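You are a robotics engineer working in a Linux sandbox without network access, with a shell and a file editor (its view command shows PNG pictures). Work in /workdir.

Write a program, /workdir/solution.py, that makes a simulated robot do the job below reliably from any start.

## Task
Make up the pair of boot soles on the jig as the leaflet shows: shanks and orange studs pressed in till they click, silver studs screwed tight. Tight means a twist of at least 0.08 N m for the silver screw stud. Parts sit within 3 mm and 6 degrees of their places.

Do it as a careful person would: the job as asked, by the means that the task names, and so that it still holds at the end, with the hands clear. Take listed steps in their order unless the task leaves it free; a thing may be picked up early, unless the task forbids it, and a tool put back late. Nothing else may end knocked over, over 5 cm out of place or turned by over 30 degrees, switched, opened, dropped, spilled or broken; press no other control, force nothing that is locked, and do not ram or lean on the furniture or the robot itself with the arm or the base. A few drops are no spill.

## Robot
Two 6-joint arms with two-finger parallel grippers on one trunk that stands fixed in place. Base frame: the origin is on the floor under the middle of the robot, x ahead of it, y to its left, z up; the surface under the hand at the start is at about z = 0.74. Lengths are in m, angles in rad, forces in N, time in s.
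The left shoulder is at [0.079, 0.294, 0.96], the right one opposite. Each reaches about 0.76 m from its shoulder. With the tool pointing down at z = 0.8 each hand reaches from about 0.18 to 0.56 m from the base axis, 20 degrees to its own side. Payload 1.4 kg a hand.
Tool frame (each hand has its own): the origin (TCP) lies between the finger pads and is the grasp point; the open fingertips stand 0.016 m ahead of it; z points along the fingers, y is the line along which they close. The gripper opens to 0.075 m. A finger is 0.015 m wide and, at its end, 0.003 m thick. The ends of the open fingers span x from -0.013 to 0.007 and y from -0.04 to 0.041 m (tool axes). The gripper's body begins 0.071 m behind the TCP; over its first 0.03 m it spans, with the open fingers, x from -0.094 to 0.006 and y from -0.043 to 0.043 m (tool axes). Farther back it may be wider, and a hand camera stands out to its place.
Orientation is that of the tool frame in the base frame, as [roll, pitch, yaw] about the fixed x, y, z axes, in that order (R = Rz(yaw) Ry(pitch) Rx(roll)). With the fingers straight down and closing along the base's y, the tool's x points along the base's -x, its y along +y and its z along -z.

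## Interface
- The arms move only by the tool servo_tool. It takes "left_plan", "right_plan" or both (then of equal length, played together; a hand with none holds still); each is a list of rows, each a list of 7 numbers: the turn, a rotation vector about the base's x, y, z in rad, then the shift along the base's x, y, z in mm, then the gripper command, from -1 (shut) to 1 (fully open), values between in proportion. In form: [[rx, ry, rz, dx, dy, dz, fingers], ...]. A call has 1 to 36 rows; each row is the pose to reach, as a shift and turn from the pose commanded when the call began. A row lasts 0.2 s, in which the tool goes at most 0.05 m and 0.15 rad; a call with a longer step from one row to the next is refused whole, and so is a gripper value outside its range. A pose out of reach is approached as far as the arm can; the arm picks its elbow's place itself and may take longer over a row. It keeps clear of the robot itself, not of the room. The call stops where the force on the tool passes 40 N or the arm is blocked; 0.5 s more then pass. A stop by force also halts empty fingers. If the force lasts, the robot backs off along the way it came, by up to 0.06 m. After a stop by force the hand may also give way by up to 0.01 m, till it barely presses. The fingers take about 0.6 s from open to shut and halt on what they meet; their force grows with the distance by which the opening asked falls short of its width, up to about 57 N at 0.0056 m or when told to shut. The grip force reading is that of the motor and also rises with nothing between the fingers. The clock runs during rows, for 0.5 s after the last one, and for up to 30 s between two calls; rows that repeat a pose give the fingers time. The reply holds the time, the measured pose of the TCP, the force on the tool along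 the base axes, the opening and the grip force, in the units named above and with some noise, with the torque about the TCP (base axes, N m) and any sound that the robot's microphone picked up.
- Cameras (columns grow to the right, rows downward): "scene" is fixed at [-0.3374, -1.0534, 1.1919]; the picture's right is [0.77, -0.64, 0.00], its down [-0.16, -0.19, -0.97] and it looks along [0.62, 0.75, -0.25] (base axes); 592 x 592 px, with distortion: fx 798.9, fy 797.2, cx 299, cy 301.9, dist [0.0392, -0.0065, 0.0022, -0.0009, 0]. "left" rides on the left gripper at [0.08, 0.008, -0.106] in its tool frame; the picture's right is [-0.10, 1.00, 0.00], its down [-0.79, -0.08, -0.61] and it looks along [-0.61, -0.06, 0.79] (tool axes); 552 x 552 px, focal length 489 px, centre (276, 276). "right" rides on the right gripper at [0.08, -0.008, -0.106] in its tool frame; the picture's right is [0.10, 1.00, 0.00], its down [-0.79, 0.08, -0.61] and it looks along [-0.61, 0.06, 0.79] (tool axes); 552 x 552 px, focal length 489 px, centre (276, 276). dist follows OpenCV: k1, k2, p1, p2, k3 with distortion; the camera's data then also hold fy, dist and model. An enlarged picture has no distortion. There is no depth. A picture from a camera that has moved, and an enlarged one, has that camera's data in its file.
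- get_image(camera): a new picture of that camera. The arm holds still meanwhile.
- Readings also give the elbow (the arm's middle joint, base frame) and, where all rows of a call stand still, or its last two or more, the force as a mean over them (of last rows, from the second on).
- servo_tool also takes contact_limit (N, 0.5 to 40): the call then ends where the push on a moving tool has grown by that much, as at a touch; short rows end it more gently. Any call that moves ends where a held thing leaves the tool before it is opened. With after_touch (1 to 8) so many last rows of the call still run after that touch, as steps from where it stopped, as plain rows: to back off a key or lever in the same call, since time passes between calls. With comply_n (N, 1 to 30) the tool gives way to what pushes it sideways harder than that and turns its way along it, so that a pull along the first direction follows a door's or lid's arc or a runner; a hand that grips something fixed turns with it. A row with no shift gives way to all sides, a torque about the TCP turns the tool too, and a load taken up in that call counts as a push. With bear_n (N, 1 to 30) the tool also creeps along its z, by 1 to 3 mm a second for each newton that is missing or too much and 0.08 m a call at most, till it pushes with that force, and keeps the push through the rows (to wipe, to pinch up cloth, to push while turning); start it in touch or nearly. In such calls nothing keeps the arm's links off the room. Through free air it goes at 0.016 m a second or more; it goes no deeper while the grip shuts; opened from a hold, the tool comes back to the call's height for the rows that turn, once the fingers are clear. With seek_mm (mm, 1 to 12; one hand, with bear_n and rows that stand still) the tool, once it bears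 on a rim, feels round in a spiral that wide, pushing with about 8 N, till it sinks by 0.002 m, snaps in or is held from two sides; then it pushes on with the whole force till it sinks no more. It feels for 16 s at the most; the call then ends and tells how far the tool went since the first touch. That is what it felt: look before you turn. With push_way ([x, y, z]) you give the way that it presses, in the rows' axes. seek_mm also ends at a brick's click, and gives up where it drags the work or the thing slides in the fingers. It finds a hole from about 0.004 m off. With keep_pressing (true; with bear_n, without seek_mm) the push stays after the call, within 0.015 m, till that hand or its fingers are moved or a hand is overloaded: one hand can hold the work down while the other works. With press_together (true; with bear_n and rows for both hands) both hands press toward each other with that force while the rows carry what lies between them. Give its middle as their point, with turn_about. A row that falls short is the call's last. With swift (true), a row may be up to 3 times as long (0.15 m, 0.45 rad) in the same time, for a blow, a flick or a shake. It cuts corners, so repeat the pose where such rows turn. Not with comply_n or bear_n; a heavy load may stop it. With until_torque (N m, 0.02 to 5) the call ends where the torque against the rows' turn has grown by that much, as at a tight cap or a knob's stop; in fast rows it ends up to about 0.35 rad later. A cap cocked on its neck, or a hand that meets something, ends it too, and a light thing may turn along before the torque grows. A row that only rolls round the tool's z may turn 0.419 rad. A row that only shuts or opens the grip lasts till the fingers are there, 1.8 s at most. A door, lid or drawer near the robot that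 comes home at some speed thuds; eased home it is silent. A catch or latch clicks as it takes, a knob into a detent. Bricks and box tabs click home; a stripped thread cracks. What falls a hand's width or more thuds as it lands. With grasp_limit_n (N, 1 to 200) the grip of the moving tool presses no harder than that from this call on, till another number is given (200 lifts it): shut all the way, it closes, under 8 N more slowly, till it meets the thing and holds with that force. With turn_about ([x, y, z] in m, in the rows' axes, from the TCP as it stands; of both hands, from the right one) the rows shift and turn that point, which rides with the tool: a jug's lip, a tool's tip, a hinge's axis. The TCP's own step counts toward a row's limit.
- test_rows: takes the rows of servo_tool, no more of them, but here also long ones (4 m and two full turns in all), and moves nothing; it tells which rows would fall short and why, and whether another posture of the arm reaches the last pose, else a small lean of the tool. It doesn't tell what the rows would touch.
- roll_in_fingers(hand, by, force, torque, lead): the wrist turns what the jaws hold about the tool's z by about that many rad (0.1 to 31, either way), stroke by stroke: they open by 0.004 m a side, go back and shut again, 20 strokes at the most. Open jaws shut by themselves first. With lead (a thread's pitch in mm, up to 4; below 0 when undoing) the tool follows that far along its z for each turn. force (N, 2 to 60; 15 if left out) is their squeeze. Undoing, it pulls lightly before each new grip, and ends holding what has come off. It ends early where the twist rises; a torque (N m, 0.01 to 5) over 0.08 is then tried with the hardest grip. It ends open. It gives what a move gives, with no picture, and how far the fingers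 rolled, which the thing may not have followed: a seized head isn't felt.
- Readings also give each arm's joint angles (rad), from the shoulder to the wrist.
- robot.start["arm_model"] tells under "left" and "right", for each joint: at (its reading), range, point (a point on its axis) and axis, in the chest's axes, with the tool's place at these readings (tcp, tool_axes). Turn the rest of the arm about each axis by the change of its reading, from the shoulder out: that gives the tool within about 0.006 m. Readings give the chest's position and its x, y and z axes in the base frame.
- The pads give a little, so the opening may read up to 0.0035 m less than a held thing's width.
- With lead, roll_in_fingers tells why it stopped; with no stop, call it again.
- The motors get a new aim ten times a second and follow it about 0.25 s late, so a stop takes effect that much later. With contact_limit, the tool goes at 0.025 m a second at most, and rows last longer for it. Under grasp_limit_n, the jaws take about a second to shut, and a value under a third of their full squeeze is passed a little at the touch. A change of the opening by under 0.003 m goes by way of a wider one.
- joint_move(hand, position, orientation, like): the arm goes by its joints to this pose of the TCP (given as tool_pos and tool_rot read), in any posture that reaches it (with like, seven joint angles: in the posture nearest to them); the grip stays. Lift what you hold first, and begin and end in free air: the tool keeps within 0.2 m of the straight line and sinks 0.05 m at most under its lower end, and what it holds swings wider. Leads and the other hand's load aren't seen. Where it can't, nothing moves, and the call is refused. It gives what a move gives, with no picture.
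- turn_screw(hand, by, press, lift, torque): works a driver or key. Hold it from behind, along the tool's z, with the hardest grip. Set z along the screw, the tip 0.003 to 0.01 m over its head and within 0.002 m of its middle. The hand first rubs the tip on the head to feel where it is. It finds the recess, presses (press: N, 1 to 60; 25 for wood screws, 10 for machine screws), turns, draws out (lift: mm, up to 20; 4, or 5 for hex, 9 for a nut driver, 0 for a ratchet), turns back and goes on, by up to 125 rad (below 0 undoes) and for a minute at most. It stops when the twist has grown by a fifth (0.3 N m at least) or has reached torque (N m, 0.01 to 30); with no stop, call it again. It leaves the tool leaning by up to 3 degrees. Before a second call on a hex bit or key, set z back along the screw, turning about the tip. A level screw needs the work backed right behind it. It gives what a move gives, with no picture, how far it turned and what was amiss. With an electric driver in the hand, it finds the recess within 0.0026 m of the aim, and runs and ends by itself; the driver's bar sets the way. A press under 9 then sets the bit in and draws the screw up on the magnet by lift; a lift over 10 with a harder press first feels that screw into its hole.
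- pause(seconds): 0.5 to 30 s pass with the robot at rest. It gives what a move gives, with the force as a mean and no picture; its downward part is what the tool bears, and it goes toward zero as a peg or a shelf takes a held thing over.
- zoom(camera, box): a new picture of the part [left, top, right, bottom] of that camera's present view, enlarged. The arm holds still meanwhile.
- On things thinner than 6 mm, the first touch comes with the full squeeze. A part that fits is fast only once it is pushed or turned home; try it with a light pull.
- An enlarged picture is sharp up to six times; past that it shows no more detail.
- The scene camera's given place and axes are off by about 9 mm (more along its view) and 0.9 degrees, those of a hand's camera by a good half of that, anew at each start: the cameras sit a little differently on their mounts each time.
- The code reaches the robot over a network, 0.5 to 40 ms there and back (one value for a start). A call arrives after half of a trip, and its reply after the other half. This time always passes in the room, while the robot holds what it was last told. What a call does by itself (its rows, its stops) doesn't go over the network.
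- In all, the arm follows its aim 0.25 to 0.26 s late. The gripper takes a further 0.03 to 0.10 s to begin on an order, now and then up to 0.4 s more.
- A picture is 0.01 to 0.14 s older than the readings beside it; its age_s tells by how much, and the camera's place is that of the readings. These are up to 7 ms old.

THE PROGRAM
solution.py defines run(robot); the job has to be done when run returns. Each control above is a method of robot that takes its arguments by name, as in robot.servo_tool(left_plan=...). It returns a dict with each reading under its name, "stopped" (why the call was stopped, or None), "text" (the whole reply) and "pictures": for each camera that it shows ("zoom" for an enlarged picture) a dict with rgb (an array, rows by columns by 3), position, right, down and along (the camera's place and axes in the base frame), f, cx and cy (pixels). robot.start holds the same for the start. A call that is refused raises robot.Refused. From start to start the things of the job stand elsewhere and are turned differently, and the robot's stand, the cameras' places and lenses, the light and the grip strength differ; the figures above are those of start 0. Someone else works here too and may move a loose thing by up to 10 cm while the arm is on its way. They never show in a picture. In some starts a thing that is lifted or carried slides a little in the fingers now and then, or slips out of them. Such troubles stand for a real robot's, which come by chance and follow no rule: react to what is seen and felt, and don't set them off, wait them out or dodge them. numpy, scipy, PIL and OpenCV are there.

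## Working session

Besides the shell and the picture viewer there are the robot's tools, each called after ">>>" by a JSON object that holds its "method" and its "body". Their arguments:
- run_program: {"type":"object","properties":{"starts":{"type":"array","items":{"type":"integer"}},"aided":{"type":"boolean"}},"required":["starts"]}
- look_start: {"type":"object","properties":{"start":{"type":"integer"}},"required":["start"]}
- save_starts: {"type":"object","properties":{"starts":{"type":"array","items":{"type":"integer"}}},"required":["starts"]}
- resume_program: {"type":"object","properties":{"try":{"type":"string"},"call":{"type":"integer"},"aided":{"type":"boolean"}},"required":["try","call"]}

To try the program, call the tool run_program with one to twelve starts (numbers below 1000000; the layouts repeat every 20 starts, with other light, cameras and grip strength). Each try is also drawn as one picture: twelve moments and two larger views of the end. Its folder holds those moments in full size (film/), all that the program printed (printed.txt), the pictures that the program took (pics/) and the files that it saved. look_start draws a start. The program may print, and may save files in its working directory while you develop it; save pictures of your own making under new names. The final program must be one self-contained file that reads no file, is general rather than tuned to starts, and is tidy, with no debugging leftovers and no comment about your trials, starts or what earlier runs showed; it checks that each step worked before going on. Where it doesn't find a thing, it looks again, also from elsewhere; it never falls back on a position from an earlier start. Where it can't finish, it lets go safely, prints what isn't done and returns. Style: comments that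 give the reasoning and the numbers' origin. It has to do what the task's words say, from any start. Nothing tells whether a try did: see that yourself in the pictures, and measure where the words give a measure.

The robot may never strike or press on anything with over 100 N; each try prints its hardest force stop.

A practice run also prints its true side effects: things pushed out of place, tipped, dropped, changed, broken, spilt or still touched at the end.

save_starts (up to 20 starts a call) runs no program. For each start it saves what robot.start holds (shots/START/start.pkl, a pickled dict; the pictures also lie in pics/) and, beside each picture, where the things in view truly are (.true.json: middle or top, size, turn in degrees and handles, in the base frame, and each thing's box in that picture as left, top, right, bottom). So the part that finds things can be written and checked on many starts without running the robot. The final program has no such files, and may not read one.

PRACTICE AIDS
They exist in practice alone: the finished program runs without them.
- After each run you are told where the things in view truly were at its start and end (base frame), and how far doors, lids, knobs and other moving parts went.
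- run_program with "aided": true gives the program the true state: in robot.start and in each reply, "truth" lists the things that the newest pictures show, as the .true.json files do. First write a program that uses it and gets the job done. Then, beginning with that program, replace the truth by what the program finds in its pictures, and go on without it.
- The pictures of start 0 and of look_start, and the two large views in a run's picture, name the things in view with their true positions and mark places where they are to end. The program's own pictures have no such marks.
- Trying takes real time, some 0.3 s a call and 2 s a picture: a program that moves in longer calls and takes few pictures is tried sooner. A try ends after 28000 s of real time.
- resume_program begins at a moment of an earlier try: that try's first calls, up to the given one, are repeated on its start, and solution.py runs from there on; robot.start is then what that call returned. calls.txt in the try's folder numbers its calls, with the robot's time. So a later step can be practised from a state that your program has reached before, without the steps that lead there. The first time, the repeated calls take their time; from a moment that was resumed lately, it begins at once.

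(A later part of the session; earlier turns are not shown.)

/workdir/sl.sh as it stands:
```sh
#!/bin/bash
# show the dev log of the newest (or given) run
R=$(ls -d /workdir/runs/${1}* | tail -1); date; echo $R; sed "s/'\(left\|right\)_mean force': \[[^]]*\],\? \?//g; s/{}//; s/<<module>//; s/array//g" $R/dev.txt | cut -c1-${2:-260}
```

>>> {"method": "run_program", "body": {"starts": [49,50,51,52,53,55,56,57,58,59,61,68]}}

```text
start 49: the program ran to its end; ended at 1297 s after 683 calls; force stops 0; side effects: none; picture: runs/030_start49/film.png
truly, at the start (base frame, m): left boot sole middle [0.576, 0.35, 0.757], turned -94.0 degrees; right boot sole middle [0.568, -0.438, 0.757], turned -85.0 degrees; yellow clamp bar middle [0.662, -0.315, 0.758], turned -87.0 degrees; black shank middle [0.611, 0.22, 0.754], turned -2.0 degrees; orange stud middle [0.516, 0.199, 0.756], turned -92.0 degrees; orange stud middle [0.517, 0.249, 0.756], turned -92.0 degrees; orange stud middle [0.561, 0.197, 0.756], turned -92.0 degrees; orange stud middle [0.562, 0.247, 0.756], turned -92.0 degrees; silver screw stud middle [0.471, 0.2, 0.757], turned -92.0 degrees; silver screw stud middle [0.472, 0.25, 0.757], turned -92.0 degrees; black shank middle [0.601, -0.308, 0.754], turned 3.0 degrees; orange stud middle [0.505, -0.288, 0.756], turned -87.0 degrees; orange stud middle [0.508, -0.338, 0.756], turned -87.0 degrees; orange stud middle [0.55, -0.286, 0.756], turned -87.0 degrees; orange stud middle [0.553, -0.336, 0.756], turned -87.0 degrees; silver screw stud middle [0.46, -0.29, 0.757], turned -87.0 degrees
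truly, at the end (base frame, m): left boot sole middle [0.567, 0.069, 0.756], turned -91.0 degrees; right boot sole middle [0.567, -0.039, 0.756], turned -91.0 degrees; yellow clamp bar middle [0.511, 0.016, 0.766], turned 90.0 degrees; black shank middle [0.561, 0.072, 0.762], turned 90.0 degrees; orange stud middle [0.659, 0.044, 0.764], turned -91.0 degrees; orange stud middle [0.659, 0.085, 0.764], turned -87.0 degrees; orange stud middle [0.613, 0.04, 0.764], turned -105.0 degrees; orange stud middle [0.613, 0.098, 0.764], turned -100.0 degrees; silver screw stud middle [0.468, 0.051, 0.766], turned -32.0 degrees; silver screw stud middle [0.468, 0.089, 0.766], turned -28.0 degrees; black shank middle [0.561, -0.042, 0.762], turned 89.0 degrees; orange stud middle [0.659, -0.016, 0.764], turned -40.0 degrees; orange stud middle [0.658, -0.057, 0.764], turned -49.0 degrees; orange stud middle [0.613, -0.01, 0.764], turned -50.0 degrees; orange stud middle [0.612, -0.068, 0.764], turned -54.0 degrees; right sole board middle [0.565, -0.38, 0.746], turned -87.0 degrees
Trying again: the clamp bar lay askew.
Both soles are made up.

start 50: the program ran to its end; ended at 1208 s after 646 calls; force stops 0; side effects: none; picture: runs/030_start50/film.png
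truly, at the start (base frame, m): left boot sole middle [0.565, 0.368, 0.757], turned -89.0 degrees; right boot sole middle [0.552, -0.439, 0.757], turned -86.0 degrees; yellow clamp bar middle [0.649, -0.318, 0.758], turned -88.0 degrees; black shank middle [0.611, 0.241, 0.754], turned 3.0 degrees; orange stud middle [0.517, 0.212, 0.756], turned -87.0 degrees; orange stud middle [0.515, 0.262, 0.756], turned -87.0 degrees; orange stud middle [0.562, 0.214, 0.756], turned -87.0 degrees; orange stud middle [0.56, 0.264, 0.756], turned -87.0 degrees; silver screw stud middle [0.472, 0.21, 0.757], turned -87.0 degrees; silver screw stud middle [0.47, 0.26, 0.757], turned -87.0 degrees; black shank middle [0.588, -0.31, 0.754], turned 2.0 degrees; orange stud middle [0.493, -0.287, 0.756], turned -88.0 degrees; orange stud middle [0.494, -0.337, 0.756], turned -88.0 degrees; orange stud middle [0.538, -0.286, 0.756], turned -88.0 degrees; orange stud middle [0.539, -0.336, 0.756], turned -88.0 degrees; silver screw stud middle [0.448, -0.289, 0.757], turned -88.0 degrees
truly, at the end (base frame, m): left boot sole middle [0.567, 0.069, 0.756], turned -91.0 degrees; right boot sole middle [0.567, -0.039, 0.756], turned -91.0 degrees; yellow clamp bar middle [0.511, 0.015, 0.766], turned 90.0 degrees; black shank middle [0.561, 0.072, 0.762], turned 90.0 degrees; orange stud middle [0.66, 0.085, 0.764], turned -90.0 degrees; orange stud middle [0.659, 0.044, 0.764], turned -92.0 degrees; orange stud middle [0.614, 0.097, 0.764], turned -97.0 degrees; orange stud middle [0.613, 0.039, 0.764], turned -101.0 degrees; silver screw stud middle [0.469, 0.089, 0.766], turned -29.0 degrees; silver screw stud middle [0.468, 0.051, 0.766], turned -33.0 degrees; black shank middle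 [0.561, -0.042, 0.762], turned 89.0 degrees; orange stud middle [0.659, -0.016, 0.764], turned -88.0 degrees; orange stud middle [0.659, -0.057, 0.764], turned -42.0 degrees; orange stud middle [0.613, -0.011, 0.764], turned -72.0 degrees; orange stud middle [0.613, -0.069, 0.764], turned -53.0 degrees; silver screw stud middle [0.468, -0.019, 0.766], turned 36.0 degrees
Both soles are made up.

start 51: the program ran to its end; ended at 1369 s after 762 calls; force stops 0; side effects: none; picture: runs/030_start51/film.png
truly, at the start (base frame, m): left boot sole middle [0.572, 0.345, 0.757], turned -89.0 degrees; right boot sole middle [0.567, -0.428, 0.757], turned -88.0 degrees; yellow clamp bar middle [0.667, -0.31, 0.758], turned -90.0 degrees; black shank middle [0.619, 0.22, 0.754], turned 3.0 degrees; orange stud middle [0.526, 0.189, 0.756], turned -87.0 degrees; orange stud middle [0.523, 0.239, 0.756], turned -87.0 degrees; orange stud middle [0.571, 0.192, 0.756], turned -87.0 degrees; orange stud middle [0.568, 0.242, 0.756], turned -87.0 degrees; silver screw stud middle [0.481, 0.187, 0.757], turned -87.0 degrees; silver screw stud middle [0.478, 0.237, 0.757], turned -87.0 degrees; black shank middle [0.607, -0.3, 0.754], turned 0.0 degrees; orange stud middle [0.512, -0.275, 0.756], turned -90.0 degrees; orange stud middle [0.512, -0.325, 0.756], turned -90.0 degrees; orange stud middle [0.557, -0.275, 0.756], turned -90.0 degrees; orange stud middle [0.557, -0.325, 0.756], turned -90.0 degrees; silver screw stud middle [0.467, -0.275, 0.757], turned -90.0 degrees
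truly, at the end (base frame, m): left boot sole middle [0.567, 0.069, 0.756], turned -91.0 degrees; right boot sole middle [0.567, -0.039, 0.756], turned -91.0 degrees; yellow clamp bar middle [0.511, 0.016, 0.766], turned 90.0 degrees; black shank middle [0.561, 0.072, 0.762], turned 90.0 degrees; orange stud middle [0.659, 0.085, 0.764], turned -91.0 degrees; orange stud middle [0.613, 0.097, 0.764], turned -97.0 degrees; orange stud middle [0.613, 0.039, 0.764], turned -102.0 degrees; silver screw stud middle [0.468, 0.089, 0.766], turned -30.0 degrees; silver screw stud middle [0.468, 0.051, 0.766], turned -34.0 degrees; black shank middle [0.561, -0.042, 0.762], turned -90.0 degrees; orange stud middle [0.658, -0.057, 0.764], turned -45.0 degrees; orange stud middle [0.612, -0.069, 0.764], turned -56.0 degrees; silver screw stud middle [0.468, -0.019, 0.766], turned 34.0 degrees; silver screw stud middle [0.467, -0.057, 0.766], turned 29.0 degrees; left sole board middle [0.575, 0.287, 0.746], turned -87.0 degrees; right sole board middle [0.567, -0.37, 0.746], turned -90.0 degrees
Trying again: the clamp bar lay askew.
Trying again: the silver stud did not find its place.
Trying again: the silver stud did not find its place.
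Both soles are made up.

start 52: the program ran to its end; ended at 446 s after 258 calls; force stops 0; side effects: none; picture: runs/030_start52/film.png
truly, at the start (base frame, m): left boot sole middle [0.565, 0.347, 0.757], turned -91.0 degrees; right boot sole middle [0.55, -0.436, 0.757], turned -92.0 degrees; yellow clamp bar middle [0.659, -0.326, 0.758], turned -94.0 degrees; black shank middle [0.608, 0.22, 0.754], turned 1.0 degrees; orange stud middle [0.513, 0.193, 0.756], turned -89.0 degrees; orange stud middle [0.512, 0.243, 0.756], turned -89.0 degrees; orange stud middle [0.558, 0.194, 0.756], turned -89.0 degrees; orange stud middle [0.557, 0.244, 0.756], turned -89.0 degrees; silver screw stud middle [0.468, 0.193, 0.757], turned -89.0 degrees; silver screw stud middle [0.467, 0.242, 0.757], turned -89.0 degrees; black shank middle [0.6, -0.311, 0.754], turned -4.0 degrees; orange stud middle [0.507, -0.279, 0.756], turned -94.0 degrees; orange stud middle [0.503, -0.329, 0.756], turned -94.0 degrees; orange stud middle [0.552, -0.283, 0.756], turned -94.0 degrees; orange stud middle [0.548, -0.333, 0.756], turned -94.0 degrees; silver screw stud middle [0.462, -0.276, 0.757], turned -94.0 degrees
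truly, at the end (base frame, m): left boot sole middle [0.566, 0.069, 0.756], turned -90.0 degrees; right boot sole middle [0.567, -0.039, 0.756], turned -90.0 degrees; yellow clamp bar middle [0.51, 0.015, 0.766], turned -90.0 degrees; black shank middle [0.56, 0.072, 0.762], turned 90.0 degrees; orange stud middle [0.658, 0.086, 0.764], turned -87.0 degrees; orange stud middle [0.658, 0.045, 0.764], turned -88.0 degrees; orange stud middle [0.558, 0.194, 0.756], turned -89.0 degrees; orange stud middle [0.558, 0.347, 0.763], turned -80.0 degrees; silver screw stud middle [0.468, 0.192, 0.757], turned -89.0 degrees; silver screw stud middle [0.467, 0.242, 0.757], turned -89.0 degrees; black shank middle [0.56, -0.042, 0.762], turned -90.0 degrees; orange stud middle [0.507, -0.279, 0.756], turned -94.0 degrees; orange stud middle [0.503, -0.329, 0.756], turned -94.0 degrees; orange stud middle [0.552, -0.283, 0.756], turned -94.0 degrees; orange stud middle [0.548, -0.333, 0.756], turned -94.0 degrees; silver screw stud middle [0.462, -0.276, 0.757], turned -94.0 degrees
Trying again: the clamp bar lay askew.
Trying again: the orange stud is no longer where it was seen.
Trying again: the orange stud is no longer where it was seen.
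Trying again: the left hand does not see where the orange stud goes.
Trying again: the left hand does not see where the orange stud goes.
Trying again: the left hand does not see where the orange stud goes.
Stopped, because the left hand does not see where the orange stud goes. Not done or not finished: left orange studs, right orange studs, right silver studs, left silver studs

start 53: the program ran to its end; ended at 1202 s after 626 calls; force stops 0; side effects: none; picture: runs/030_start53/film.png
truly, at the start (base frame, m): left boot sole middle [0.567, 0.358, 0.757], turned -88.0 degrees; right boot sole middle [0.547, -0.44, 0.757], turned -94.0 degrees; yellow clamp bar middle [0.658, -0.333, 0.758], turned -96.0 degrees; black shank middle [0.616, 0.233, 0.754], turned 4.0 degrees; orange stud middle [0.523, 0.202, 0.756], turned -86.0 degrees; orange stud middle [0.519, 0.252, 0.756], turned -86.0 degrees; orange stud middle [0.568, 0.205, 0.756], turned -86.0 degrees; orange stud middle [0.564, 0.255, 0.756], turned -86.0 degrees; silver screw stud middle [0.478, 0.199, 0.757], turned -86.0 degrees; silver screw stud middle [0.475, 0.249, 0.757], turned -86.0 degrees; black shank middle [0.6, -0.317, 0.754], turned -6.0 degrees; orange stud middle [0.507, -0.283, 0.756], turned -96.0 degrees; orange stud middle [0.503, -0.333, 0.756], turned -96.0 degrees; orange stud middle [0.552, -0.287, 0.756], turned -96.0 degrees; orange stud middle [0.547, -0.337, 0.756], turned -96.0 degrees; silver screw stud middle [0.463, -0.278, 0.757], turned -96.0 degrees
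truly, at the end (base frame, m): left boot sole middle [0.567, 0.069, 0.756], turned -91.0 degrees; right boot sole middle [0.567, -0.039, 0.756], turned -91.0 degrees; yellow clamp bar middle [0.511, 0.016, 0.766], turned -90.0 degrees; black shank middle [0.561, 0.072, 0.762], turned 90.0 degrees; orange stud middle [0.66, 0.085, 0.764], turned -88.0 degrees; orange stud middle [0.659, 0.044, 0.764], turned -91.0 degrees; orange stud middle [0.614, 0.097, 0.764], turned -95.0 degrees; orange stud middle [0.613, 0.039, 0.764], turned -106.0 degrees; silver screw stud middle [0.469, 0.089, 0.766], turned -29.0 degrees; silver screw stud middle [0.468, 0.051, 0.766], turned -33.0 degrees; black shank middle [0.561, -0.042, 0.762], turned -91.0 degrees; orange stud middle [0.659, -0.057, 0.764], turned -93.0 degrees; orange stud middle [0.659, -0.016, 0.764], turned -89.0 degrees; orange stud middle [0.613, -0.069, 0.764], turned -79.0 degrees; orange stud middle [0.613, -0.011, 0.764], turned -75.0 degrees; silver screw stud middle [0.468, -0.057, 0.766], turned 30.0 degrees
Trying again: the clamp bar lay askew.
Both soles are made up.

start 55: the program ran to its end; ended at 1192 s after 631 calls; force stops 0; side effects: none; picture: runs/030_start55/film.png
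truly, at the start (base frame, m): left boot sole middle [0.567, 0.343, 0.757], turned -92.0 degrees; right boot sole middle [0.546, -0.436, 0.757], turned -91.0 degrees; yellow clamp bar middle [0.652, -0.323, 0.758], turned -93.0 degrees; black shank middle [0.607, 0.215, 0.754], turned 0.0 degrees; orange stud middle [0.512, 0.19, 0.756], turned -90.0 degrees; orange stud middle [0.512, 0.24, 0.756], turned -90.0 degrees; orange stud middle [0.557, 0.19, 0.756], turned -90.0 degrees; orange stud middle [0.557, 0.24, 0.756], turned -90.0 degrees; silver screw stud middle [0.467, 0.19, 0.757], turned -90.0 degrees; silver screw stud middle [0.467, 0.24, 0.757], turned -90.0 degrees; black shank middle [0.592, -0.31, 0.754], turned -3.0 degrees; orange stud middle [0.498, -0.28, 0.756], turned -93.0 degrees; orange stud middle [0.496, -0.33, 0.756], turned -93.0 degrees; orange stud middle [0.543, -0.282, 0.756], turned -93.0 degrees; orange stud middle [0.541, -0.332, 0.756], turned -93.0 degrees; silver screw stud middle [0.453, -0.278, 0.757], turned -93.0 degrees
truly, at the end (base frame, m): left boot sole middle [0.567, 0.069, 0.756], turned -91.0 degrees; right boot sole middle [0.567, -0.039, 0.756], turned -91.0 degrees; yellow clamp bar middle [0.511, 0.015, 0.766], turned -90.0 degrees; black shank middle [0.561, 0.072, 0.762], turned 90.0 degrees; orange stud middle [0.613, 0.097, 0.764], turned -99.0 degrees; silver screw stud middle [0.468, 0.089, 0.766], turned -28.0 degrees; silver screw stud middle [0.467, 0.051, 0.766], turned -32.0 degrees; orange stud middle [0.658, -0.057, 0.764], turned -89.0 degrees; orange stud middle [0.659, -0.016, 0.764], turned -45.0 degrees; orange stud middle [0.612, -0.069, 0.764], turned -76.0 degrees; silver screw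 stud middle [0.468, -0.019, 0.766], turned 34.0 degrees; right sole board middle [0.549, -0.378, 0.746], turned -93.0 degrees; left sole board middle [0.567, 0.285, 0.746], turned -90.0 degrees
Trying again: the clamp bar lay askew.
Both soles are made up.

start 56: the program ran to its end; ended at 1152 s after 599 calls; force stops 0; side effects: none; picture: runs/030_start56/film.png
truly, at the start (base frame, m): left boot sole middle [0.58, 0.346, 0.757], turned -96.0 degrees; right boot sole middle [0.558, -0.44, 0.757], turned -85.0 degrees; yellow clamp bar middle [0.652, -0.317, 0.758], turned -87.0 degrees; black shank middle [0.611, 0.216, 0.754], turned -4.0 degrees; orange stud middle [0.515, 0.197, 0.756], turned -94.0 degrees; orange stud middle [0.518, 0.247, 0.756], turned -94.0 degrees; orange stud middle [0.56, 0.194, 0.756], turned -94.0 degrees; orange stud middle [0.563, 0.244, 0.756], turned -94.0 degrees; silver screw stud middle [0.47, 0.2, 0.757], turned -94.0 degrees; silver screw stud middle [0.473, 0.25, 0.757], turned -94.0 degrees; black shank middle [0.591, -0.31, 0.754], turned 3.0 degrees; orange stud middle [0.495, -0.29, 0.756], turned -87.0 degrees; orange stud middle [0.498, -0.34, 0.756], turned -87.0 degrees; orange stud middle [0.54, -0.288, 0.756], turned -87.0 degrees; orange stud middle [0.543, -0.337, 0.756], turned -87.0 degrees; silver screw stud middle [0.45, -0.292, 0.757], turned -87.0 degrees
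truly, at the end (base frame, m): left boot sole middle [0.567, 0.069, 0.756], turned -91.0 degrees; right boot sole middle [0.566, -0.039, 0.756], turned -91.0 degrees; yellow clamp bar middle [0.51, 0.016, 0.766], turned 90.0 degrees; black shank middle [0.561, 0.072, 0.762], turned 90.0 degrees; orange stud middle [0.659, 0.044, 0.764], turned -94.0 degrees; orange stud middle [0.659, 0.085, 0.764], turned -89.0 degrees; orange stud middle [0.612, 0.04, 0.764], turned -102.0 degrees; orange stud middle [0.613, 0.098, 0.764], turned -97.0 degrees; silver screw stud middle [0.468, 0.051, 0.766], turned -32.0 degrees; silver screw stud middle [0.468, 0.089, 0.766], turned -28.0 degrees; black shank middle [0.56, -0.042, 0.762], turned 89.0 degrees; orange stud middle [0.658, -0.057, 0.764], turned -47.0 degrees; orange stud middle [0.613, -0.01, 0.764], turned -54.0 degrees; orange stud middle [0.612, -0.068, 0.764], turned -58.0 degrees; silver screw stud middle [0.467, -0.019, 0.766], turned 35.0 degrees; silver screw stud middle [0.467, -0.057, 0.766], turned 31.0 degrees
Both soles are made up.

start 57: the program ran to its end; ended at 1164 s after 616 calls; force stops 0; side effects: none; picture: runs/030_start57/film.png
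truly, at the start (base frame, m): left boot sole middle [0.565, 0.375, 0.757], turned -84.0 degrees; right boot sole middle [0.581, -0.43, 0.757], turned -79.0 degrees; yellow clamp bar middle [0.662, -0.298, 0.758], turned -81.0 degrees; black shank middle [0.622, 0.253, 0.754], turned 8.0 degrees; orange stud middle [0.532, 0.215, 0.756], turned -82.0 degrees; orange stud middle [0.525, 0.265, 0.756], turned -82.0 degrees; orange stud middle [0.576, 0.222, 0.756], turned -82.0 degrees; orange stud middle [0.569, 0.271, 0.756], turned -82.0 degrees; silver screw stud middle [0.487, 0.209, 0.757], turned -82.0 degrees; silver screw stud middle [0.48, 0.259, 0.757], turned -82.0 degrees; black shank middle [0.601, -0.298, 0.754], turned 9.0 degrees; orange stud middle [0.504, -0.287, 0.756], turned -81.0 degrees; orange stud middle [0.511, -0.337, 0.756], turned -81.0 degrees; orange stud middle [0.548, -0.28, 0.756], turned -81.0 degrees; orange stud middle [0.556, -0.33, 0.756], turned -81.0 degrees; silver screw stud middle [0.459, -0.294, 0.757], turned -81.0 degrees
truly, at the end (base frame, m): left boot sole middle [0.567, 0.069, 0.756], turned -91.0 degrees; right boot sole middle [0.567, -0.039, 0.756], turned -91.0 degrees; yellow clamp bar middle [0.511, 0.016, 0.766], turned 90.0 degrees; black shank middle [0.562, 0.073, 0.762], turned 90.0 degrees; orange stud middle [0.659, 0.045, 0.764], turned -94.0 degrees; orange stud middle [0.614, 0.098, 0.764], turned -92.0 degrees; silver screw stud middle [0.469, 0.089, 0.766], turned -29.0 degrees; silver screw stud middle [0.468, 0.051, 0.766], turned -33.0 degrees; black shank middle [0.561, -0.041, 0.762], turned 89.0 degrees; orange stud middle [0.659, -0.015, 0.764], turned -45.0 degrees; orange stud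 middle [0.659, -0.056, 0.764], turned -49.0 degrees; orange stud middle [0.613, -0.01, 0.764], turned -49.0 degrees; orange stud middle [0.612, -0.068, 0.764], turned -53.0 degrees; silver screw stud middle [0.468, -0.019, 0.766], turned 33.0 degrees; silver screw stud middle [0.468, -0.057, 0.766], turned 29.0 degrees; left sole board middle [0.573, 0.317, 0.746], turned -82.0 degrees
Trying again: the clamp bar lay askew.
Both soles are made up.

start 58: the program ran to its end; ended at 1181 s after 601 calls; force stops 0; side effects: none; picture: runs/030_start58/film.png
truly, at the start (base frame, m): left boot sole middle [0.556, 0.366, 0.757], turned -86.0 degrees; right boot sole middle [0.561, -0.431, 0.757], turned -87.0 degrees; yellow clamp bar middle [0.659, -0.311, 0.758], turned -89.0 degrees; black shank middle [0.61, 0.243, 0.754], turned 6.0 degrees; orange stud middle [0.518, 0.208, 0.756], turned -84.0 degrees; orange stud middle [0.512, 0.258, 0.756], turned -84.0 degrees; orange stud middle [0.563, 0.213, 0.756], turned -84.0 degrees; orange stud middle [0.557, 0.263, 0.756], turned -84.0 degrees; silver screw stud middle [0.473, 0.203, 0.757], turned -84.0 degrees; silver screw stud middle [0.468, 0.253, 0.757], turned -84.0 degrees; black shank middle [0.599, -0.302, 0.754], turned 1.0 degrees; orange stud middle [0.503, -0.279, 0.756], turned -89.0 degrees; orange stud middle [0.504, -0.329, 0.756], turned -89.0 degrees; orange stud middle [0.548, -0.278, 0.756], turned -89.0 degrees; orange stud middle [0.549, -0.328, 0.756], turned -89.0 degrees; silver screw stud middle [0.458, -0.28, 0.757], turned -89.0 degrees
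truly, at the end (base frame, m): left boot sole middle [0.567, 0.069, 0.756], turned -91.0 degrees; right boot sole middle [0.567, -0.039, 0.756], turned -91.0 degrees; yellow clamp bar middle [0.511, 0.016, 0.766], turned 89.0 degrees; black shank middle [0.561, 0.072, 0.762], turned 90.0 degrees; orange stud middle [0.659, 0.044, 0.764], turned -88.0 degrees; orange stud middle [0.614, 0.097, 0.764], turned -92.0 degrees; orange stud middle [0.613, 0.039, 0.764], turned -102.0 degrees; silver screw stud middle [0.469, 0.089, 0.766], turned -29.0 degrees; silver screw stud middle [0.468, 0.051, 0.766], turned -32.0 degrees; black shank middle [0.561, -0.042, 0.762], turned 89.0 degrees; orange stud middle [0.659, -0.016, 0.764], turned -88.0 degrees; orange stud middle [0.659, -0.057, 0.764], turned -44.0 degrees; orange stud middle [0.613, -0.011, 0.764], turned -74.0 degrees; orange stud middle [0.612, -0.069, 0.764], turned -54.0 degrees; silver screw stud middle [0.468, -0.019, 0.766], turned 34.0 degrees; silver screw stud middle [0.468, -0.057, 0.766], turned 30.0 degrees
Trying again: the clamp bar lay askew.
Both soles are made up.

start 59: the program ran to its end; ended at 1256 s after 676 calls; force stops 0; side effects: none; picture: runs/030_start59/film.png
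truly, at the start (base frame, m): left boot sole middle [0.556, 0.358, 0.757], turned -83.0 degrees; right boot sole middle [0.567, -0.438, 0.757], turned -85.0 degrees; yellow clamp bar middle [0.661, -0.315, 0.758], turned -87.0 degrees; black shank middle [0.616, 0.238, 0.754], turned 9.0 degrees; orange stud middle [0.526, 0.198, 0.756], turned -81.0 degrees; orange stud middle [0.518, 0.248, 0.756], turned -81.0 degrees; orange stud middle [0.57, 0.205, 0.756], turned -81.0 degrees; orange stud middle [0.562, 0.255, 0.756], turned -81.0 degrees; silver screw stud middle [0.481, 0.191, 0.757], turned -81.0 degrees; silver screw stud middle [0.474, 0.241, 0.757], turned -81.0 degrees; black shank middle [0.601, -0.308, 0.754], turned 3.0 degrees; orange stud middle [0.504, -0.288, 0.756], turned -87.0 degrees; orange stud middle [0.507, -0.338, 0.756], turned -87.0 degrees; orange stud middle [0.549, -0.286, 0.756], turned -87.0 degrees; orange stud middle [0.552, -0.335, 0.756], turned -87.0 degrees; silver screw stud middle [0.459, -0.29, 0.757], turned -87.0 degrees
truly, at the end (base frame, m): left boot sole middle [0.567, 0.069, 0.756], turned -90.0 degrees; right boot sole middle [0.567, -0.039, 0.756], turned -90.0 degrees; yellow clamp bar middle [0.511, 0.015, 0.766], turned 90.0 degrees; black shank middle [0.561, 0.072, 0.762], turned 90.0 degrees; orange stud middle [0.659, 0.044, 0.764], turned -94.0 degrees; orange stud middle [0.614, 0.097, 0.764], turned -91.0 degrees; orange stud middle [0.613, 0.039, 0.764], turned -102.0 degrees; silver screw stud middle [0.469, 0.089, 0.766], turned -30.0 degrees; silver screw stud middle [0.468, 0.051, 0.766], turned -34.0 degrees; black shank middle [0.561, -0.042, 0.762], turned 89.0 degrees; orange stud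 middle [0.659, -0.016, 0.764], turned -45.0 degrees; orange stud middle [0.658, -0.057, 0.764], turned -49.0 degrees; orange stud middle [0.613, -0.011, 0.764], turned -52.0 degrees; orange stud middle [0.612, -0.069, 0.764], turned -54.0 degrees; silver screw stud middle [0.468, -0.019, 0.766], turned 33.0 degrees; silver screw stud middle [0.467, -0.057, 0.766], turned 29.0 degrees
Trying again: the clamp bar lay askew.
Trying again: the silver stud did not find its place.
Both soles are made up.

start 61: the program ran to its end; ended at 1253 s after 661 calls; force stops 0; side effects: none; picture: runs/030_start61/film.png
truly, at the start (base frame, m): left boot sole middle [0.567, 0.364, 0.757], turned -86.0 degrees; right boot sole middle [0.543, -0.435, 0.757], turned -88.0 degrees; yellow clamp bar middle [0.643, -0.317, 0.758], turned -90.0 degrees; black shank middle [0.62, 0.24, 0.754], turned 6.0 degrees; orange stud middle [0.527, 0.206, 0.756], turned -84.0 degrees; orange stud middle [0.523, 0.256, 0.756], turned -84.0 degrees; orange stud middle [0.572, 0.211, 0.756], turned -84.0 degrees; orange stud middle [0.567, 0.26, 0.756], turned -84.0 degrees; silver screw stud middle [0.483, 0.202, 0.757], turned -84.0 degrees; silver screw stud middle [0.478, 0.251, 0.757], turned -84.0 degrees; black shank middle [0.583, -0.307, 0.754], turned 0.0 degrees; orange stud middle [0.488, -0.282, 0.756], turned -90.0 degrees; orange stud middle [0.488, -0.332, 0.756], turned -90.0 degrees; orange stud middle [0.533, -0.282, 0.756], turned -90.0 degrees; orange stud middle [0.533, -0.332, 0.756], turned -90.0 degrees; silver screw stud middle [0.443, -0.282, 0.757], turned -90.0 degrees
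truly, at the end (base frame, m): left boot sole middle [0.568, 0.069, 0.756], turned -91.0 degrees; right boot sole middle [0.567, -0.039, 0.756], turned -91.0 degrees; yellow clamp bar middle [0.511, 0.015, 0.766], turned 90.0 degrees; black shank middle [0.562, 0.072, 0.762], turned 90.0 degrees; orange stud middle [0.66, 0.085, 0.764], turned -86.0 degrees; orange stud middle [0.659, 0.044, 0.764], turned -89.0 degrees; orange stud middle [0.614, 0.097, 0.764], turned -92.0 degrees; orange stud middle [0.613, 0.039, 0.764], turned -103.0 degrees; silver screw stud middle [0.469, 0.089, 0.766], turned -29.0 degrees; silver screw stud middle [0.469, 0.051, 0.766], turned -32.0 degrees; black shank middle [0.561, -0.042, 0.762], turned 89.0 degrees; orange stud middle [0.659, -0.016, 0.764], turned -89.0 degrees; orange stud middle [0.659, -0.057, 0.764], turned -44.0 degrees; orange stud middle [0.613, -0.011, 0.764], turned -75.0 degrees; orange stud middle [0.613, -0.069, 0.764], turned -55.0 degrees; silver screw stud middle [0.468, -0.019, 0.766], turned 18.0 degrees
Trying again: the clamp bar lay askew.
Both soles are made up.

start 68: the program ran to its end; ended at 1220 s after 643 calls; force stops 0; side effects: none; picture: runs/030_start68/film.png
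truly, at the start (base frame, m): left boot sole middle [0.557, 0.37, 0.757], turned -86.0 degrees; right boot sole middle [0.567, -0.428, 0.757], turned -88.0 degrees; yellow clamp bar middle [0.667, -0.31, 0.758], turned -90.0 degrees; black shank middle [0.61, 0.247, 0.754], turned 6.0 degrees; orange stud middle [0.519, 0.212, 0.756], turned -84.0 degrees; orange stud middle [0.513, 0.261, 0.756], turned -84.0 degrees; orange stud middle [0.563, 0.217, 0.756], turned -84.0 degrees; orange stud middle [0.558, 0.266, 0.756], turned -84.0 degrees; silver screw stud middle [0.474, 0.207, 0.757], turned -84.0 degrees; silver screw stud middle [0.469, 0.256, 0.757], turned -84.0 degrees; black shank middle [0.607, -0.3, 0.754], turned 0.0 degrees; orange stud middle [0.512, -0.275, 0.756], turned -90.0 degrees; orange stud middle [0.512, -0.325, 0.756], turned -90.0 degrees; orange stud middle [0.557, -0.275, 0.756], turned -90.0 degrees; orange stud middle [0.557, -0.325, 0.756], turned -90.0 degrees; silver screw stud middle [0.467, -0.275, 0.757], turned -90.0 degrees
truly, at the end (base frame, m): left boot sole middle [0.567, 0.069, 0.756], turned -91.0 degrees; right boot sole middle [0.567, -0.039, 0.756], turned -91.0 degrees; yellow clamp bar middle [0.511, 0.015, 0.766], turned 90.0 degrees; black shank middle [0.561, 0.072, 0.762], turned 90.0 degrees; orange stud middle [0.659, 0.044, 0.764], turned -88.0 degrees; orange stud middle [0.613, 0.097, 0.764], turned -92.0 degrees; silver screw stud middle [0.468, 0.089, 0.766], turned -29.0 degrees; silver screw stud middle [0.468, 0.051, 0.766], turned -35.0 degrees; black shank middle [0.561, -0.042, 0.762], turned -91.0 degrees; orange stud middle [0.659, -0.016, 0.764], turned -88.0 degrees; orange stud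 middle [0.658, -0.057, 0.764], turned -43.0 degrees; orange stud middle [0.613, -0.011, 0.764], turned -74.0 degrees; orange stud middle [0.612, -0.069, 0.764], turned -55.0 degrees; left sole board middle [0.563, 0.312, 0.746], turned -84.0 degrees; right sole board middle [0.567, -0.37, 0.746], turned -90.0 degrees
Trying again: the clamp bar lay askew.
Trying again: the clamp bar lay askew.
Trying again: the silver stud is no longer where it was seen.
Trying again: the silver stud is no longer where it was seen.
Both soles are made up.
```

```bash
cd /workdir && python3 dev/ev.py 030 | grep -v "clamp bar pic" | cut -c1-200 | head -120
```

```text
030_start49
    9 left orange stud pic 102 0.57/25 [0.0, 0.2, -0.1, -0.1, -0.0, 0.0] | 0.55/24 [-0.0, -0.0, -0.0, -0.1, -0.0, 0.0] | 0.69/29 [-0.1, -0.0, 0.0, -0.8, 0.5, 0.0] | 0.69/29 [-0.1, -0.1, 0.1, -0.9, 0.5
    9 left orange stud pic 103 0.56/24 [-0.1, -0.1, 0.1, -0.1, 0.0, 0.0] | 0.52/22 [-0.1, 0.0, 0.1, -0.1, 0.0, 0.0] | 0.63/27 [-0.0, -0.0, 0.0, -0.4, 0.3, 0.4] | 0.63/27 [-0.2, -0.0, 0.1, -0.4, 0.2, 0
    9 left orange stud pic 104 0.53/23 [-0.0, -0.0, 0.1, -0.1, 0.0, -0.0] | 0.53/23 [-0.1, 0.0, 0.1, -0.1, 0.0, 0.0] | 0.66/29 [-0.0, 0.0, -0.0, -0.2, 0.7, 0.4] | 0.68/30 [-0.0, 0.0, -0.0, -0.2, 0.7, 
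    10 right orange stud pic 110 0.57/32 [0.5, -0.5, 0.1, -0.0, 0.0, -0.0] | 0.68/38 [0.9, 0.1, -0.2, -0.1, 0.0, -0.0] | 0.98/58 [0.4, 0.0, -0.1, -0.3, 1.0, 0.4]
    10 right orange stud #320 press<push<push_held stopped in row 4 (right hand): the arm was blocked; the commanded pose
    10 right orange stud push on top
    10 right orange stud push on top
    13 right orange stud pic 147 fit see_jig share 0.55 n 55 x [-0.1 -0.5 -0.0 0.0 -0.0 0.1 0.0 0.0 0.1 -0.1] dou
    17 left silver stud pic 183 PRINT Both soles are made up.
030_start50
    13 right orange stud pic 133 fit see_jig share 0.59 n 70 x [0.3 0.1 0.2 0.1 0.0 0.0 -0.0 -0.1 0.2 -0.1] doubt
    15 right silver stud pic 150 fit see_jig share 0.51 n 40 x [-0.4 -0.5 -0.3 0.0 -0.0 -0.1 -0.0 0.0 0.0 -0.1] d
    15 right silver stud pic 155 fit see_jig share 0.56 n 48 x [0.2 -1.1 -0.0 0.0 -0.0 0.1 -0.0 0.0 0.2 -0.1] dou
    17 left silver stud pic 173 PRINT Both soles are made up.
030_start51
    5 left shank pic 57 fit see share 1.00 n 105 x [1.4 4.8 -1.1 -0.1 0.3 -0.3 0.4 0.0 0.0] doubt [0.9 0
    9 left orange stud pic 90 0.58/21 [0.5, -0.1, 0.8, -0.0, 0.0, -0.0] | 0.62/23 [0.1, -0.0, -0.0, -0.0, 0.0, -0.0] | 0.61/22 [0.1, -0.0, -0.1, -0.2, 0.0, -0.2] | 0.64/23 [-0.1, -0.0, 0.0, -0.3, 0.1,
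    9 left orange stud pic 91 0.56/18 [-0.2, 0.1, -0.1, -0.0, 0.0, 0.0] | 0.58/22 [0.0, -0.0, -0.0, -0.0, -0.0, -0.0] | 0.62/21 [-0.2, -0.0, 0.1, -1.3, -0.4, -0.2] | 0.62/21 [-0.2, -0.0, 0.1, -1.3, -0
    9 left orange stud pic 95 0.56/20 [-0.1, 0.1, -0.0, -0.0, -0.0, -0.0] | 0.57/21 [-0.2, 0.0, 0.1, -0.0, -0.0, -0.0] | 0.79/30 [-0.4, 0.0, 0.2, -0.6, 0.6, 0.7]
    14 right silver stud pic 172 PRINT Trying again: the silver stud did not find its place.
    14 right silver stud pic 195 PRINT Trying again: the silver stud did not find its place.
    17 left silver stud pic 228 PRINT Both soles are made up.
030_start52
    5 left shank pic 52 fit see share 0.91 n 100 x [0.3 5.2 -1.5 -0.1 0.2 -0.1 0.3 0.0 0.0] doubt [1.0 0
    7 left orange stud pic 70 fit see share 0.00 n 0 x [0.0 0.0 0.0 0.0 0.0 0.0 0.0 0.0] doubt [2.0 2.0 1.2 0.
    7 left orange stud pic 70 PRINT Trying again: the orange stud is no longer where it was seen.
    8 left orange stud pic 81 fit see share 0.03 n 2 x [0.0 0.3 0.0 -0.0 0.0 -0.0 -0.0 0.0] doubt [2.0 0.6 1.2
    8 left orange stud pic 81 PRINT Trying again: the orange stud is no longer where it was seen.
    8 left orange stud pic 88 fit see_jig share 0.12 n 23 x [1.9 -1.5 0.1 0.1 -0.1 -0.0 0.0 -0.1 0.0 -0.0] dou
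    8 left orange stud pic 88 PRINT Trying again: the left hand does not see where the orange stud goes.
    8 left orange stud pic 91 fit see_jig share 0.26 n 50 x [2.6 -1.3 0.3 0.0 -0.3 -0.4 -0.0 0.1 0.2 0.6] doub
    8 left orange stud pic 91 PRINT Trying again: the left hand does not see where the orange stud goes.
    8 left orange stud pic 94 fit see_jig share 0.19 n 36 x [2.1 -1.4 0.3 0.1 -0.3 -0.0 0.0 0.1 0.1 0.5] doubt
    8 left orange stud pic 94 PRINT Trying again: the left hand does not see where the orange stud goes.
    8 left orange stud pic 97 fit see_jig share 0.18 n 32 x [1.9 -1.4 0.2 0.1 -0.1 0.1 -0.0 -0.1 -0.1 0.4] dou
    8 left orange stud pic 97 PRINT Stopped, because the left hand does not see where the orange stud goes. Not done or not finished: left orange studs, right orange stud
030_start53
    6 left orange stud pic 66 0.60/31 [0.1, -0.0, -0.1, -0.1, 0.0, 0.0] | 0.59/32 [0.1, -0.0, -0.0, -0.1, 0.0, 0.0] | 0.75/39 [0.5, -0.0, -0.2, -0.1, 0.2, -0.1] | 0.75/40 [0.5, -0.0, -0.2, -0.1, 0.4, 
    9 left orange stud pic 86 0.46/17 [0.5, 0.2, 0.7, 0.0, 0.0, -0.0] | 0.47/18 [-1.2, 0.5, 0.6, 0.0, 0.0, -0.0] | 0.68/27 [0.0, 0.0, -0.0, 0.1, 0.5, 0.0]
    17 left silver stud pic 157 PRINT Both soles are made up.
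030_start55
    13 right orange stud pic 129 0.53/19 [-0.1, 0.2, -0.0, 0.0, -0.0, 0.0] | 0.57/21 [-0.1, 0.0, 0.1, 0.1, -0.0, -0.0] | 0.62/25 [-0.6, -0.0, 0.4, 0.5, -0.4, -0.1]
    13 right orange stud pic 130 0.57/23 [-0.6, -0.1, 0.4, -0.0, 0.0, -0.0] | 0.62/26 [-1.0, -0.1, 0.6, -0.0, 0.0, -0.0] | 0.72/29 [-0.9, -0.1, 0.4, 0.4, 0.1, 0.1] | 0.72/29 [-0.9, -0.1, 0.4, 0.4, 0.1
    17 left silver stud pic 166 PRINT Both soles are made up.
030_start56
    12 right orange stud pic 112 0.54/29 [0.1, 0.2, 0.6, 0.1, 0.0, 0.0] | 0.58/31 [-0.2, 0.0, 0.1, 0.2, 0.0, -0.0] | 0.80/44 [-0.1, -0.0, 0.0, 0.1, 0.4, 0.6]
    13 right orange stud pic 122 fit see_jig share 0.55 n 53 x [0.1 -0.3 0.0 -0.0 0.0 0.1 -0.0 0.0 0.2 -0.2] doub
    15 right silver stud pic 134 fit see_jig share 0.53 n 38 x [-0.4 -0.0 -0.2 -0.1 0.1 -0.1 -0.0 0.0 0.0 -0.1] d
    15 right silver stud pic 137 fit see_jig share 0.59 n 49 x [0.5 -0.1 0.0 0.0 -0.0 0.3 -0.0 0.0 0.2 -0.1] doub
    15 right silver stud pic 138 fit see_jig share 0.57 n 42 x [-0.2 0.0 -0.0 -0.0 -0.0 -0.1 -0.0 0.0 0.2 -0.2] d
    17 left silver stud pic 156 PRINT Both soles are made up.
030_start57
    9 left orange stud pic 85 0.53/19 [-0.0, 0.1, 0.0, 0.0, 0.0, -0.0] | 0.57/20 [-0.8, 0.1, 0.7, 0.0, 0.0, -0.0] | 0.58/22 [0.2, -0.0, -0.2, 0.0, -0.1, 0.1] | 0.51/18 [-0.2, -0.0, 0.1, 0.0, 0.4, 0.0]
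    13 right orange stud pic 122 fit see_jig share 0.56 n 76 x [-0.7 -0.4 -0.1 -0.0 0.1 0.1 0.0 -0.1 0.1 -0.1] do
    13 right orange stud pic 123 fit see_jig share 0.59 n 82 x [0.3 0.9 0.3 -0.0 -0.0 0.0 0.0 0.1 0.1 0.3] doubt 
    13 right orange stud pic 127 fit see_jig share 0.58 n 65 x [-0.3 -0.8 -0.1 0.0 -0.0 0.0 0.0 0.1 0.1 -0.2] dou
    17 left silver stud pic 161 PRINT Both soles are made up.
030_start58
    6 left orange stud pic 63 0.59/27 [0.2, -0.0, -0.0, -0.1, 0.0, -0.0] | 0.51/21 [0.5, -0.0, -0.2, -0.1, 0.0, -0.0] | 0.53/20 [0.6, -0.2, -0.2, -2.7, 1.7, 0.2] | 0.76/31 [1.0, -0.0, -0.2, -2.2, 3.9,
    13 right orange stud pic 121 fit see_jig share 0.56 n 61 x [0.0 -0.4 -0.4 -0.1 0.1 0.1 -0.0 0.0 0.1 -0.2] dou
    13 right orange stud pic 122 0.53/25 [-0.4, -0.1, 0.3, -0.0, 0.0, 0.0] | 0.67/32 [-0.8, -0.0, 0.4, 0.0, 0.0, 0.0] | 0.67/32 [-0.5, -0.0, 0.3, 0.3, 0.9, -0.9] | 0.67/32 [-0.6, -0.1, 0.4, 0.3, 0.8, 
    13 right orange stud pic 125 fit see_jig share 0.54 n 55 x [-0.6 -0.6 -0.1 0.0 0.0 0.0 -0.0 0.0 0.2 -0.4] dou
    17 left silver stud pic 155 PRINT Both soles are made up.
030_start59
    9 left orange stud pic 91 0.59/23 [0.2, 0.0, 0.5, 0.1, 0.0, 0.0] | 0.62/25 [-0.6, 0.1, 0.4, 0.1, 0.0, -0.0] | 0.66/27 [0.1, -0.0, -0.0, -0.1, 0.1, -0.4] | 0.65/26 [0.0, 0.0, -0.0, 0.0, 0.1, -0.1] 
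    9 left orange stud pic 93 0.54/21 [-0.2, 0.2, 0.2, -0.0, 0.0, -0.0] | 0.51/20 [-0.3, 0.0, 0.2, -0.0, 0.0, -0.0] | 0.53/20 [-0.2, 0.0, 0.1, -0.4, 1.0, -0.2] | 0.55/21 [-0.2, 0.0, 0.1, -0.5, 0.8, -0
    15 right silver stud pic 164 PRINT Trying again: the silver stud did not find its place.
    17 left silver stud pic 188 PRINT Both soles are made up.
030_start61
    12 right orange stud pic 127 0.53/23 [-0.1, 0.3, -0.1, 0.1, 0.0, -0.0] | 0.50/18 [0.3, 0.0, -0.2, 0.0, 0.0, -0.0] | 0.49/17 [1.1, -0.1, -0.2, 0.5, 4.1, -0.1] | 0.49/17 [1.1, -0.1, -0.2, 0.5, 4.1, 
    12 right orange stud pic 128 0.56/24 [-0.1, -0.2, 0.2, 0.1, 0.0, -0.0] | 0.57/24 [-1.1, -0.0, 0.4, 0.1, 0.0, 0.0] | 0.71/29 [-0.2, 0.0, 0.1, 0.1, 0.4, 0.2] | 0.71/29 [-0.2, 0.0, 0.1, 0.1, 0.4, 0.2
    13 right orange stud pic 134 fit see_jig share 0.55 n 67 x [-0.2 -0.7 -0.2 -0.1 0.0 0.1 0.0 -0.1 0.1 0.0] dou
    13 right orange stud pic 135 fit see_jig share 0.56 n 80 x [0.3 0.4 0.2 -0.1 -0.0 0.0 0.0 -0.1 0.2 0.2] doubt
    13 right orange stud pic 136 fit see_jig share 0.45 n 45 x [0.1 -0.2 0.0 0.0 -0.0 -0.1 0.0 0.1 0.1 0.1] doubt
    17 left silver stud pic 173 PRINT Both soles are made up.
030_start68
    9 left orange stud pic 94 0.56/22 [-0.1, 0.2, 0.4, -0.0, 0.0, 0.0] | 0.58/22 [-0.4, 0.0, 0.2, -0.0, 0.0, 0.0] | 0.61/23 [-0.2, 0.0, 0.1, -0.4, 1.3, 0.9] | 0.61/23 [-0.2, -0.0, 0.1, -0.4, 1.4, 0.8]
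    11 right orange stud pic 109 0.59/26 [-0.0, 0.2, -0.4, 0.0, 0.0, -0.0] | 0.60/26 [0.2, 0.0, -0.1, 0.0, 0.0, -0.0] | 0.57/24 [0.6, 0.0, -0.2, 0.2, 0.4, -0.8] | 0.60/25 [0.5, 0.0, -0.2, 0.2, 0.6, -0
    11 right orange stud pic 114 0.57/28 [-0.0, -0.0, -0.0, 0.0, 0.0, -0.0] | 0.55/23 [0.3, 0.0, -0.1, -0.0, 0.0, -0.0] | 0.55/23 [-0.0, -0.0, -0.0, -0.3, 1.0, -0.2] | 0.55/23 [0.2, -0.0, -0.1, -0.3, 
    13 right orange stud pic 131 0.50/22 [-0.1, 0.0, -0.2, -0.0, -0.0, 0.0] | 0.47/20 [-0.2, -0.0, 0.1, -0.0, -0.0, 0.0] | 0.53/24 [-1.0, -0.0, 0.8, 0.6, -0.4, -0.1] | 0.53/24 [-0.7, -0.0, 0.5, 1.0, -
    13 right orange stud pic 131 fit see_jig share 0.57 n 64 x [-0.6 0.1 -0.3 0.0 0.2 0.1 0.0 -0.1 0.1 -0.1] doub
    13 right orange stud pic 132 0.59/26 [-0.5, -0.1, 0.7, -0.0, 0.0, -0.0] | 0.72/31 [-0.7, -0.0, 0.4, 0.0, 0.0, -0.0] | 0.72/31 [-0.6, -0.0, 0.3, 0.4, 1.1, -1.0] | 0.72/31 [-0.6, -0.0, 0.3, 0.4, 1.1
    14 right silver stud pic 136 fit see share 0.46 n 61 x [-0.7 0.1 1.3 -0.0 -0.0 1.2 0.0 0.0 -0.0 0.5] doubt [0
    14 right silver stud pic 136 PRINT Trying again: the silver stud is no longer where it was seen.
    15 right silver stud pic 149 fit see_jig share 0.59 n 50 x [-0.6 0.4 0.1 -0.0 0.1 -0.4 0.0 0.5 0.0 -0.0] doub
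    15 right silver stud pic 150 fit see_jig share 0.46 n 31 x [-0.0 -0.5 -0.1 0.1 0.0 0.0 0.0 0.0 -0.0 0.0] doub
    15 right silver stud pic 151 fit see_jig share 0.55 n 44 x [-0.1 0.3 0.0 -0.0 -0.0 0.0 0.0 0.0 0.0 -0.1] doub
    15 right silver stud pic 152 fit see_jig share 0.53 n 39 x [-0.1 0.0 0.0 -0.0 -0.0 -0.0 -0.0 0.0 0.1 -0.1] do
    16 left silver stud pic 153 fit see share 0.54 n 69 x [-1.1 1.4 0.3 -0.0 0.0 -0.0 0.0 -0.0 -0.1 0.3] doubt [
    16 left silver stud pic 154 fit see share 0.48 n 59 x [-0.6 -0.4 0.7 -0.1 -0.0 0.6 0.0 0.0 -0.0 0.3] doubt [
    16 left silver stud pic 154 PRINT Trying again: the silver stud is no longer where it was seen.
    16 left silver stud pic 157 fit see share 0.59 n 72 x [-0.6 0.1 0.7 -0.0 -0.0 0.6 -0.0 0.1 0.1 0.2] doubt [0
    16 left silver stud pic 158 fit see share 0.53 n 71 x [-0.4 0.4 0.0 -0.1 -0.0 0.9 -0.1 0.1 0.1 0.2] doubt [0
    17 left silver stud pic 170 PRINT Both soles are made up.
```

```bash
cd /workdir && cat > tw.sh <<'EOF'
#!/bin/bash
for d in /workdir/runs/$1*; do echo -n "== ${d##*/}"; /workdir/sl.sh ${d##*/} 400 | awk '/^===== 1[4-7]/{printf "\n%s: ", $2} /tighten</{match($0,/M \[[^]]*\]/); split(substr($0,RSTART+3,RLENGTH-4),m,","); printf "%s", m[3]} /until_torque/{ if ($0 ~ /stopped/) {match($0,/M \[[^]]*\]/); split(substr($0,RSTART+3,RLENGTH-4),m,","); match($0,/stopped in row [0-9]+/); printf " [S r%s%s]", substr($0,RSTART+15,RLENGTH-15), m[3]} else printf "."}'; echo; done
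EOF
chmod +x tw.sh; ./tw.sh 030 | paste - - - - - | cut -c1-260
```

```text
== 030_start49	14: ............ [S r3 0.02] 0.13 0.18 0.27 0.13	15: ............ [S r3 0.05] 0.16 0.23 0.34 0.1	16: ............ [S r3 -0.02] 0.16 0.21 0.24 0.27 0.13	17: ............ [S r3 0.02] 0.16 0.25 0.37 0.1
== 030_start50	14: ............ [S r3 0.02] 0.13 0.29 0.18	15: ............ [S r3 0.03] 0.18 0.23 0.36 0.16	16: ............ [S r3 0.01] 0.18 0.24 0.28 0.19	17: ............ [S r3 0.02] 0.17 0.23 0.26 0.15
== 030_start51	14: ............ [S r3 -0.04] 0.14 0.26 0.18	15: ............ [S r3 0.09] 0.11 0.32 0.09	16: ............ [S r3 0.03] 0.2 0.2 0.34 0.14	17: ............ [S r3 0.04] 0.15 0.25 0.31 0.1
== 030_start52	== 030_start53	14: ............ [S r3 -0.02] 0.17 0.22 0.21 0.22 0.25 0.29 0.17	15: ............ [S r3 0.06] 0.19 0.22 0.24 0.22 0.21 0.26 0.12	16: ............ [S r3 -0.04] 0.13 0.22 0.22 0.24 0.26 0.14
17: ............ [S r3 -0.01] 0.17 0.18 0.21 0.24 0.32 0.11	== 030_start55	14: ............ [S r3 0.01] 0.22 0.32 0.11	15: ............ [S r3 0.06] 0.12 0.2 0.25 0.31 0.19	16: ............ [S r3 0.06] 0.14 0.28 0.13
17: ............ [S r3 0.01] 0.13 0.25 0.29 0.09	== 030_start56	14: ............ [S r3 -0.02] 0.11 0.26 0.17	15: ............ [S r3 0.12] 0.17 0.26 0.19	16: ............ [S r3 0.03] 0.2 0.31 0.21
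17: ............ [S r3 -0.01] 0.14 0.27 0.13	== 030_start57	14: ............ [S r3 0.04] 0.19 0.26 0.15	15: ............ [S r3 0.01] 0.17 0.21 0.26 0.14	16: ............ [S r3 0.02] 0.18 0.16 0.28 0.1
17: ............ [S r3 0.06] 0.15 0.23 0.21 0.27 0.14	== 030_start58	14: ............ [S r3 0.05] 0.15 0.26 0.16	15: ............ [S r3 0.07] 0.12 0.23 0.32 0.15	16: ............ [S r3 0.07] 0.16 0.31 0.19
17: ............ [S r3 0.03] 0.15 0.2 0.29 0.16	== 030_start59	14: ............ [S r3 0.06] 0.12 0.22 0.27 0.15	15: ............ [S r3 0.09] 0.16 0.21 0.37 0.2	16: ............ [S r3 0.03] 0.23 0.26 0.18
17: ............ [S r3 0.06] 0.24 0.27 0.17	== 030_start61	14: ............ [S r4 0.01] 0.17 0.19 0.28 0.07	15: ............ [S r3 0.03] 0.13 0.26 0.16	16: ......... [S r5 -0.01] 0.08 0.01 0.03 0.0 0.03 0.07 0.04 0.05 0.04 0.04.. [S r13 -0.07] 0.11 0.15 0.19 0
17: ............ [S r3 0.0] 0.12 0.26 0.12	== 030_start68	14: ............ [S r3 0.05] 0.17 0.23 0.32 0.13	15: ............ [S r2 0.03] 0.16 0.15 0.32 0.15	16: ............ [S r3 0.03] 0.16 0.27 0.12
17: ............ [S r3 0.0] 0.17 0.25 0.37 0.13				
```

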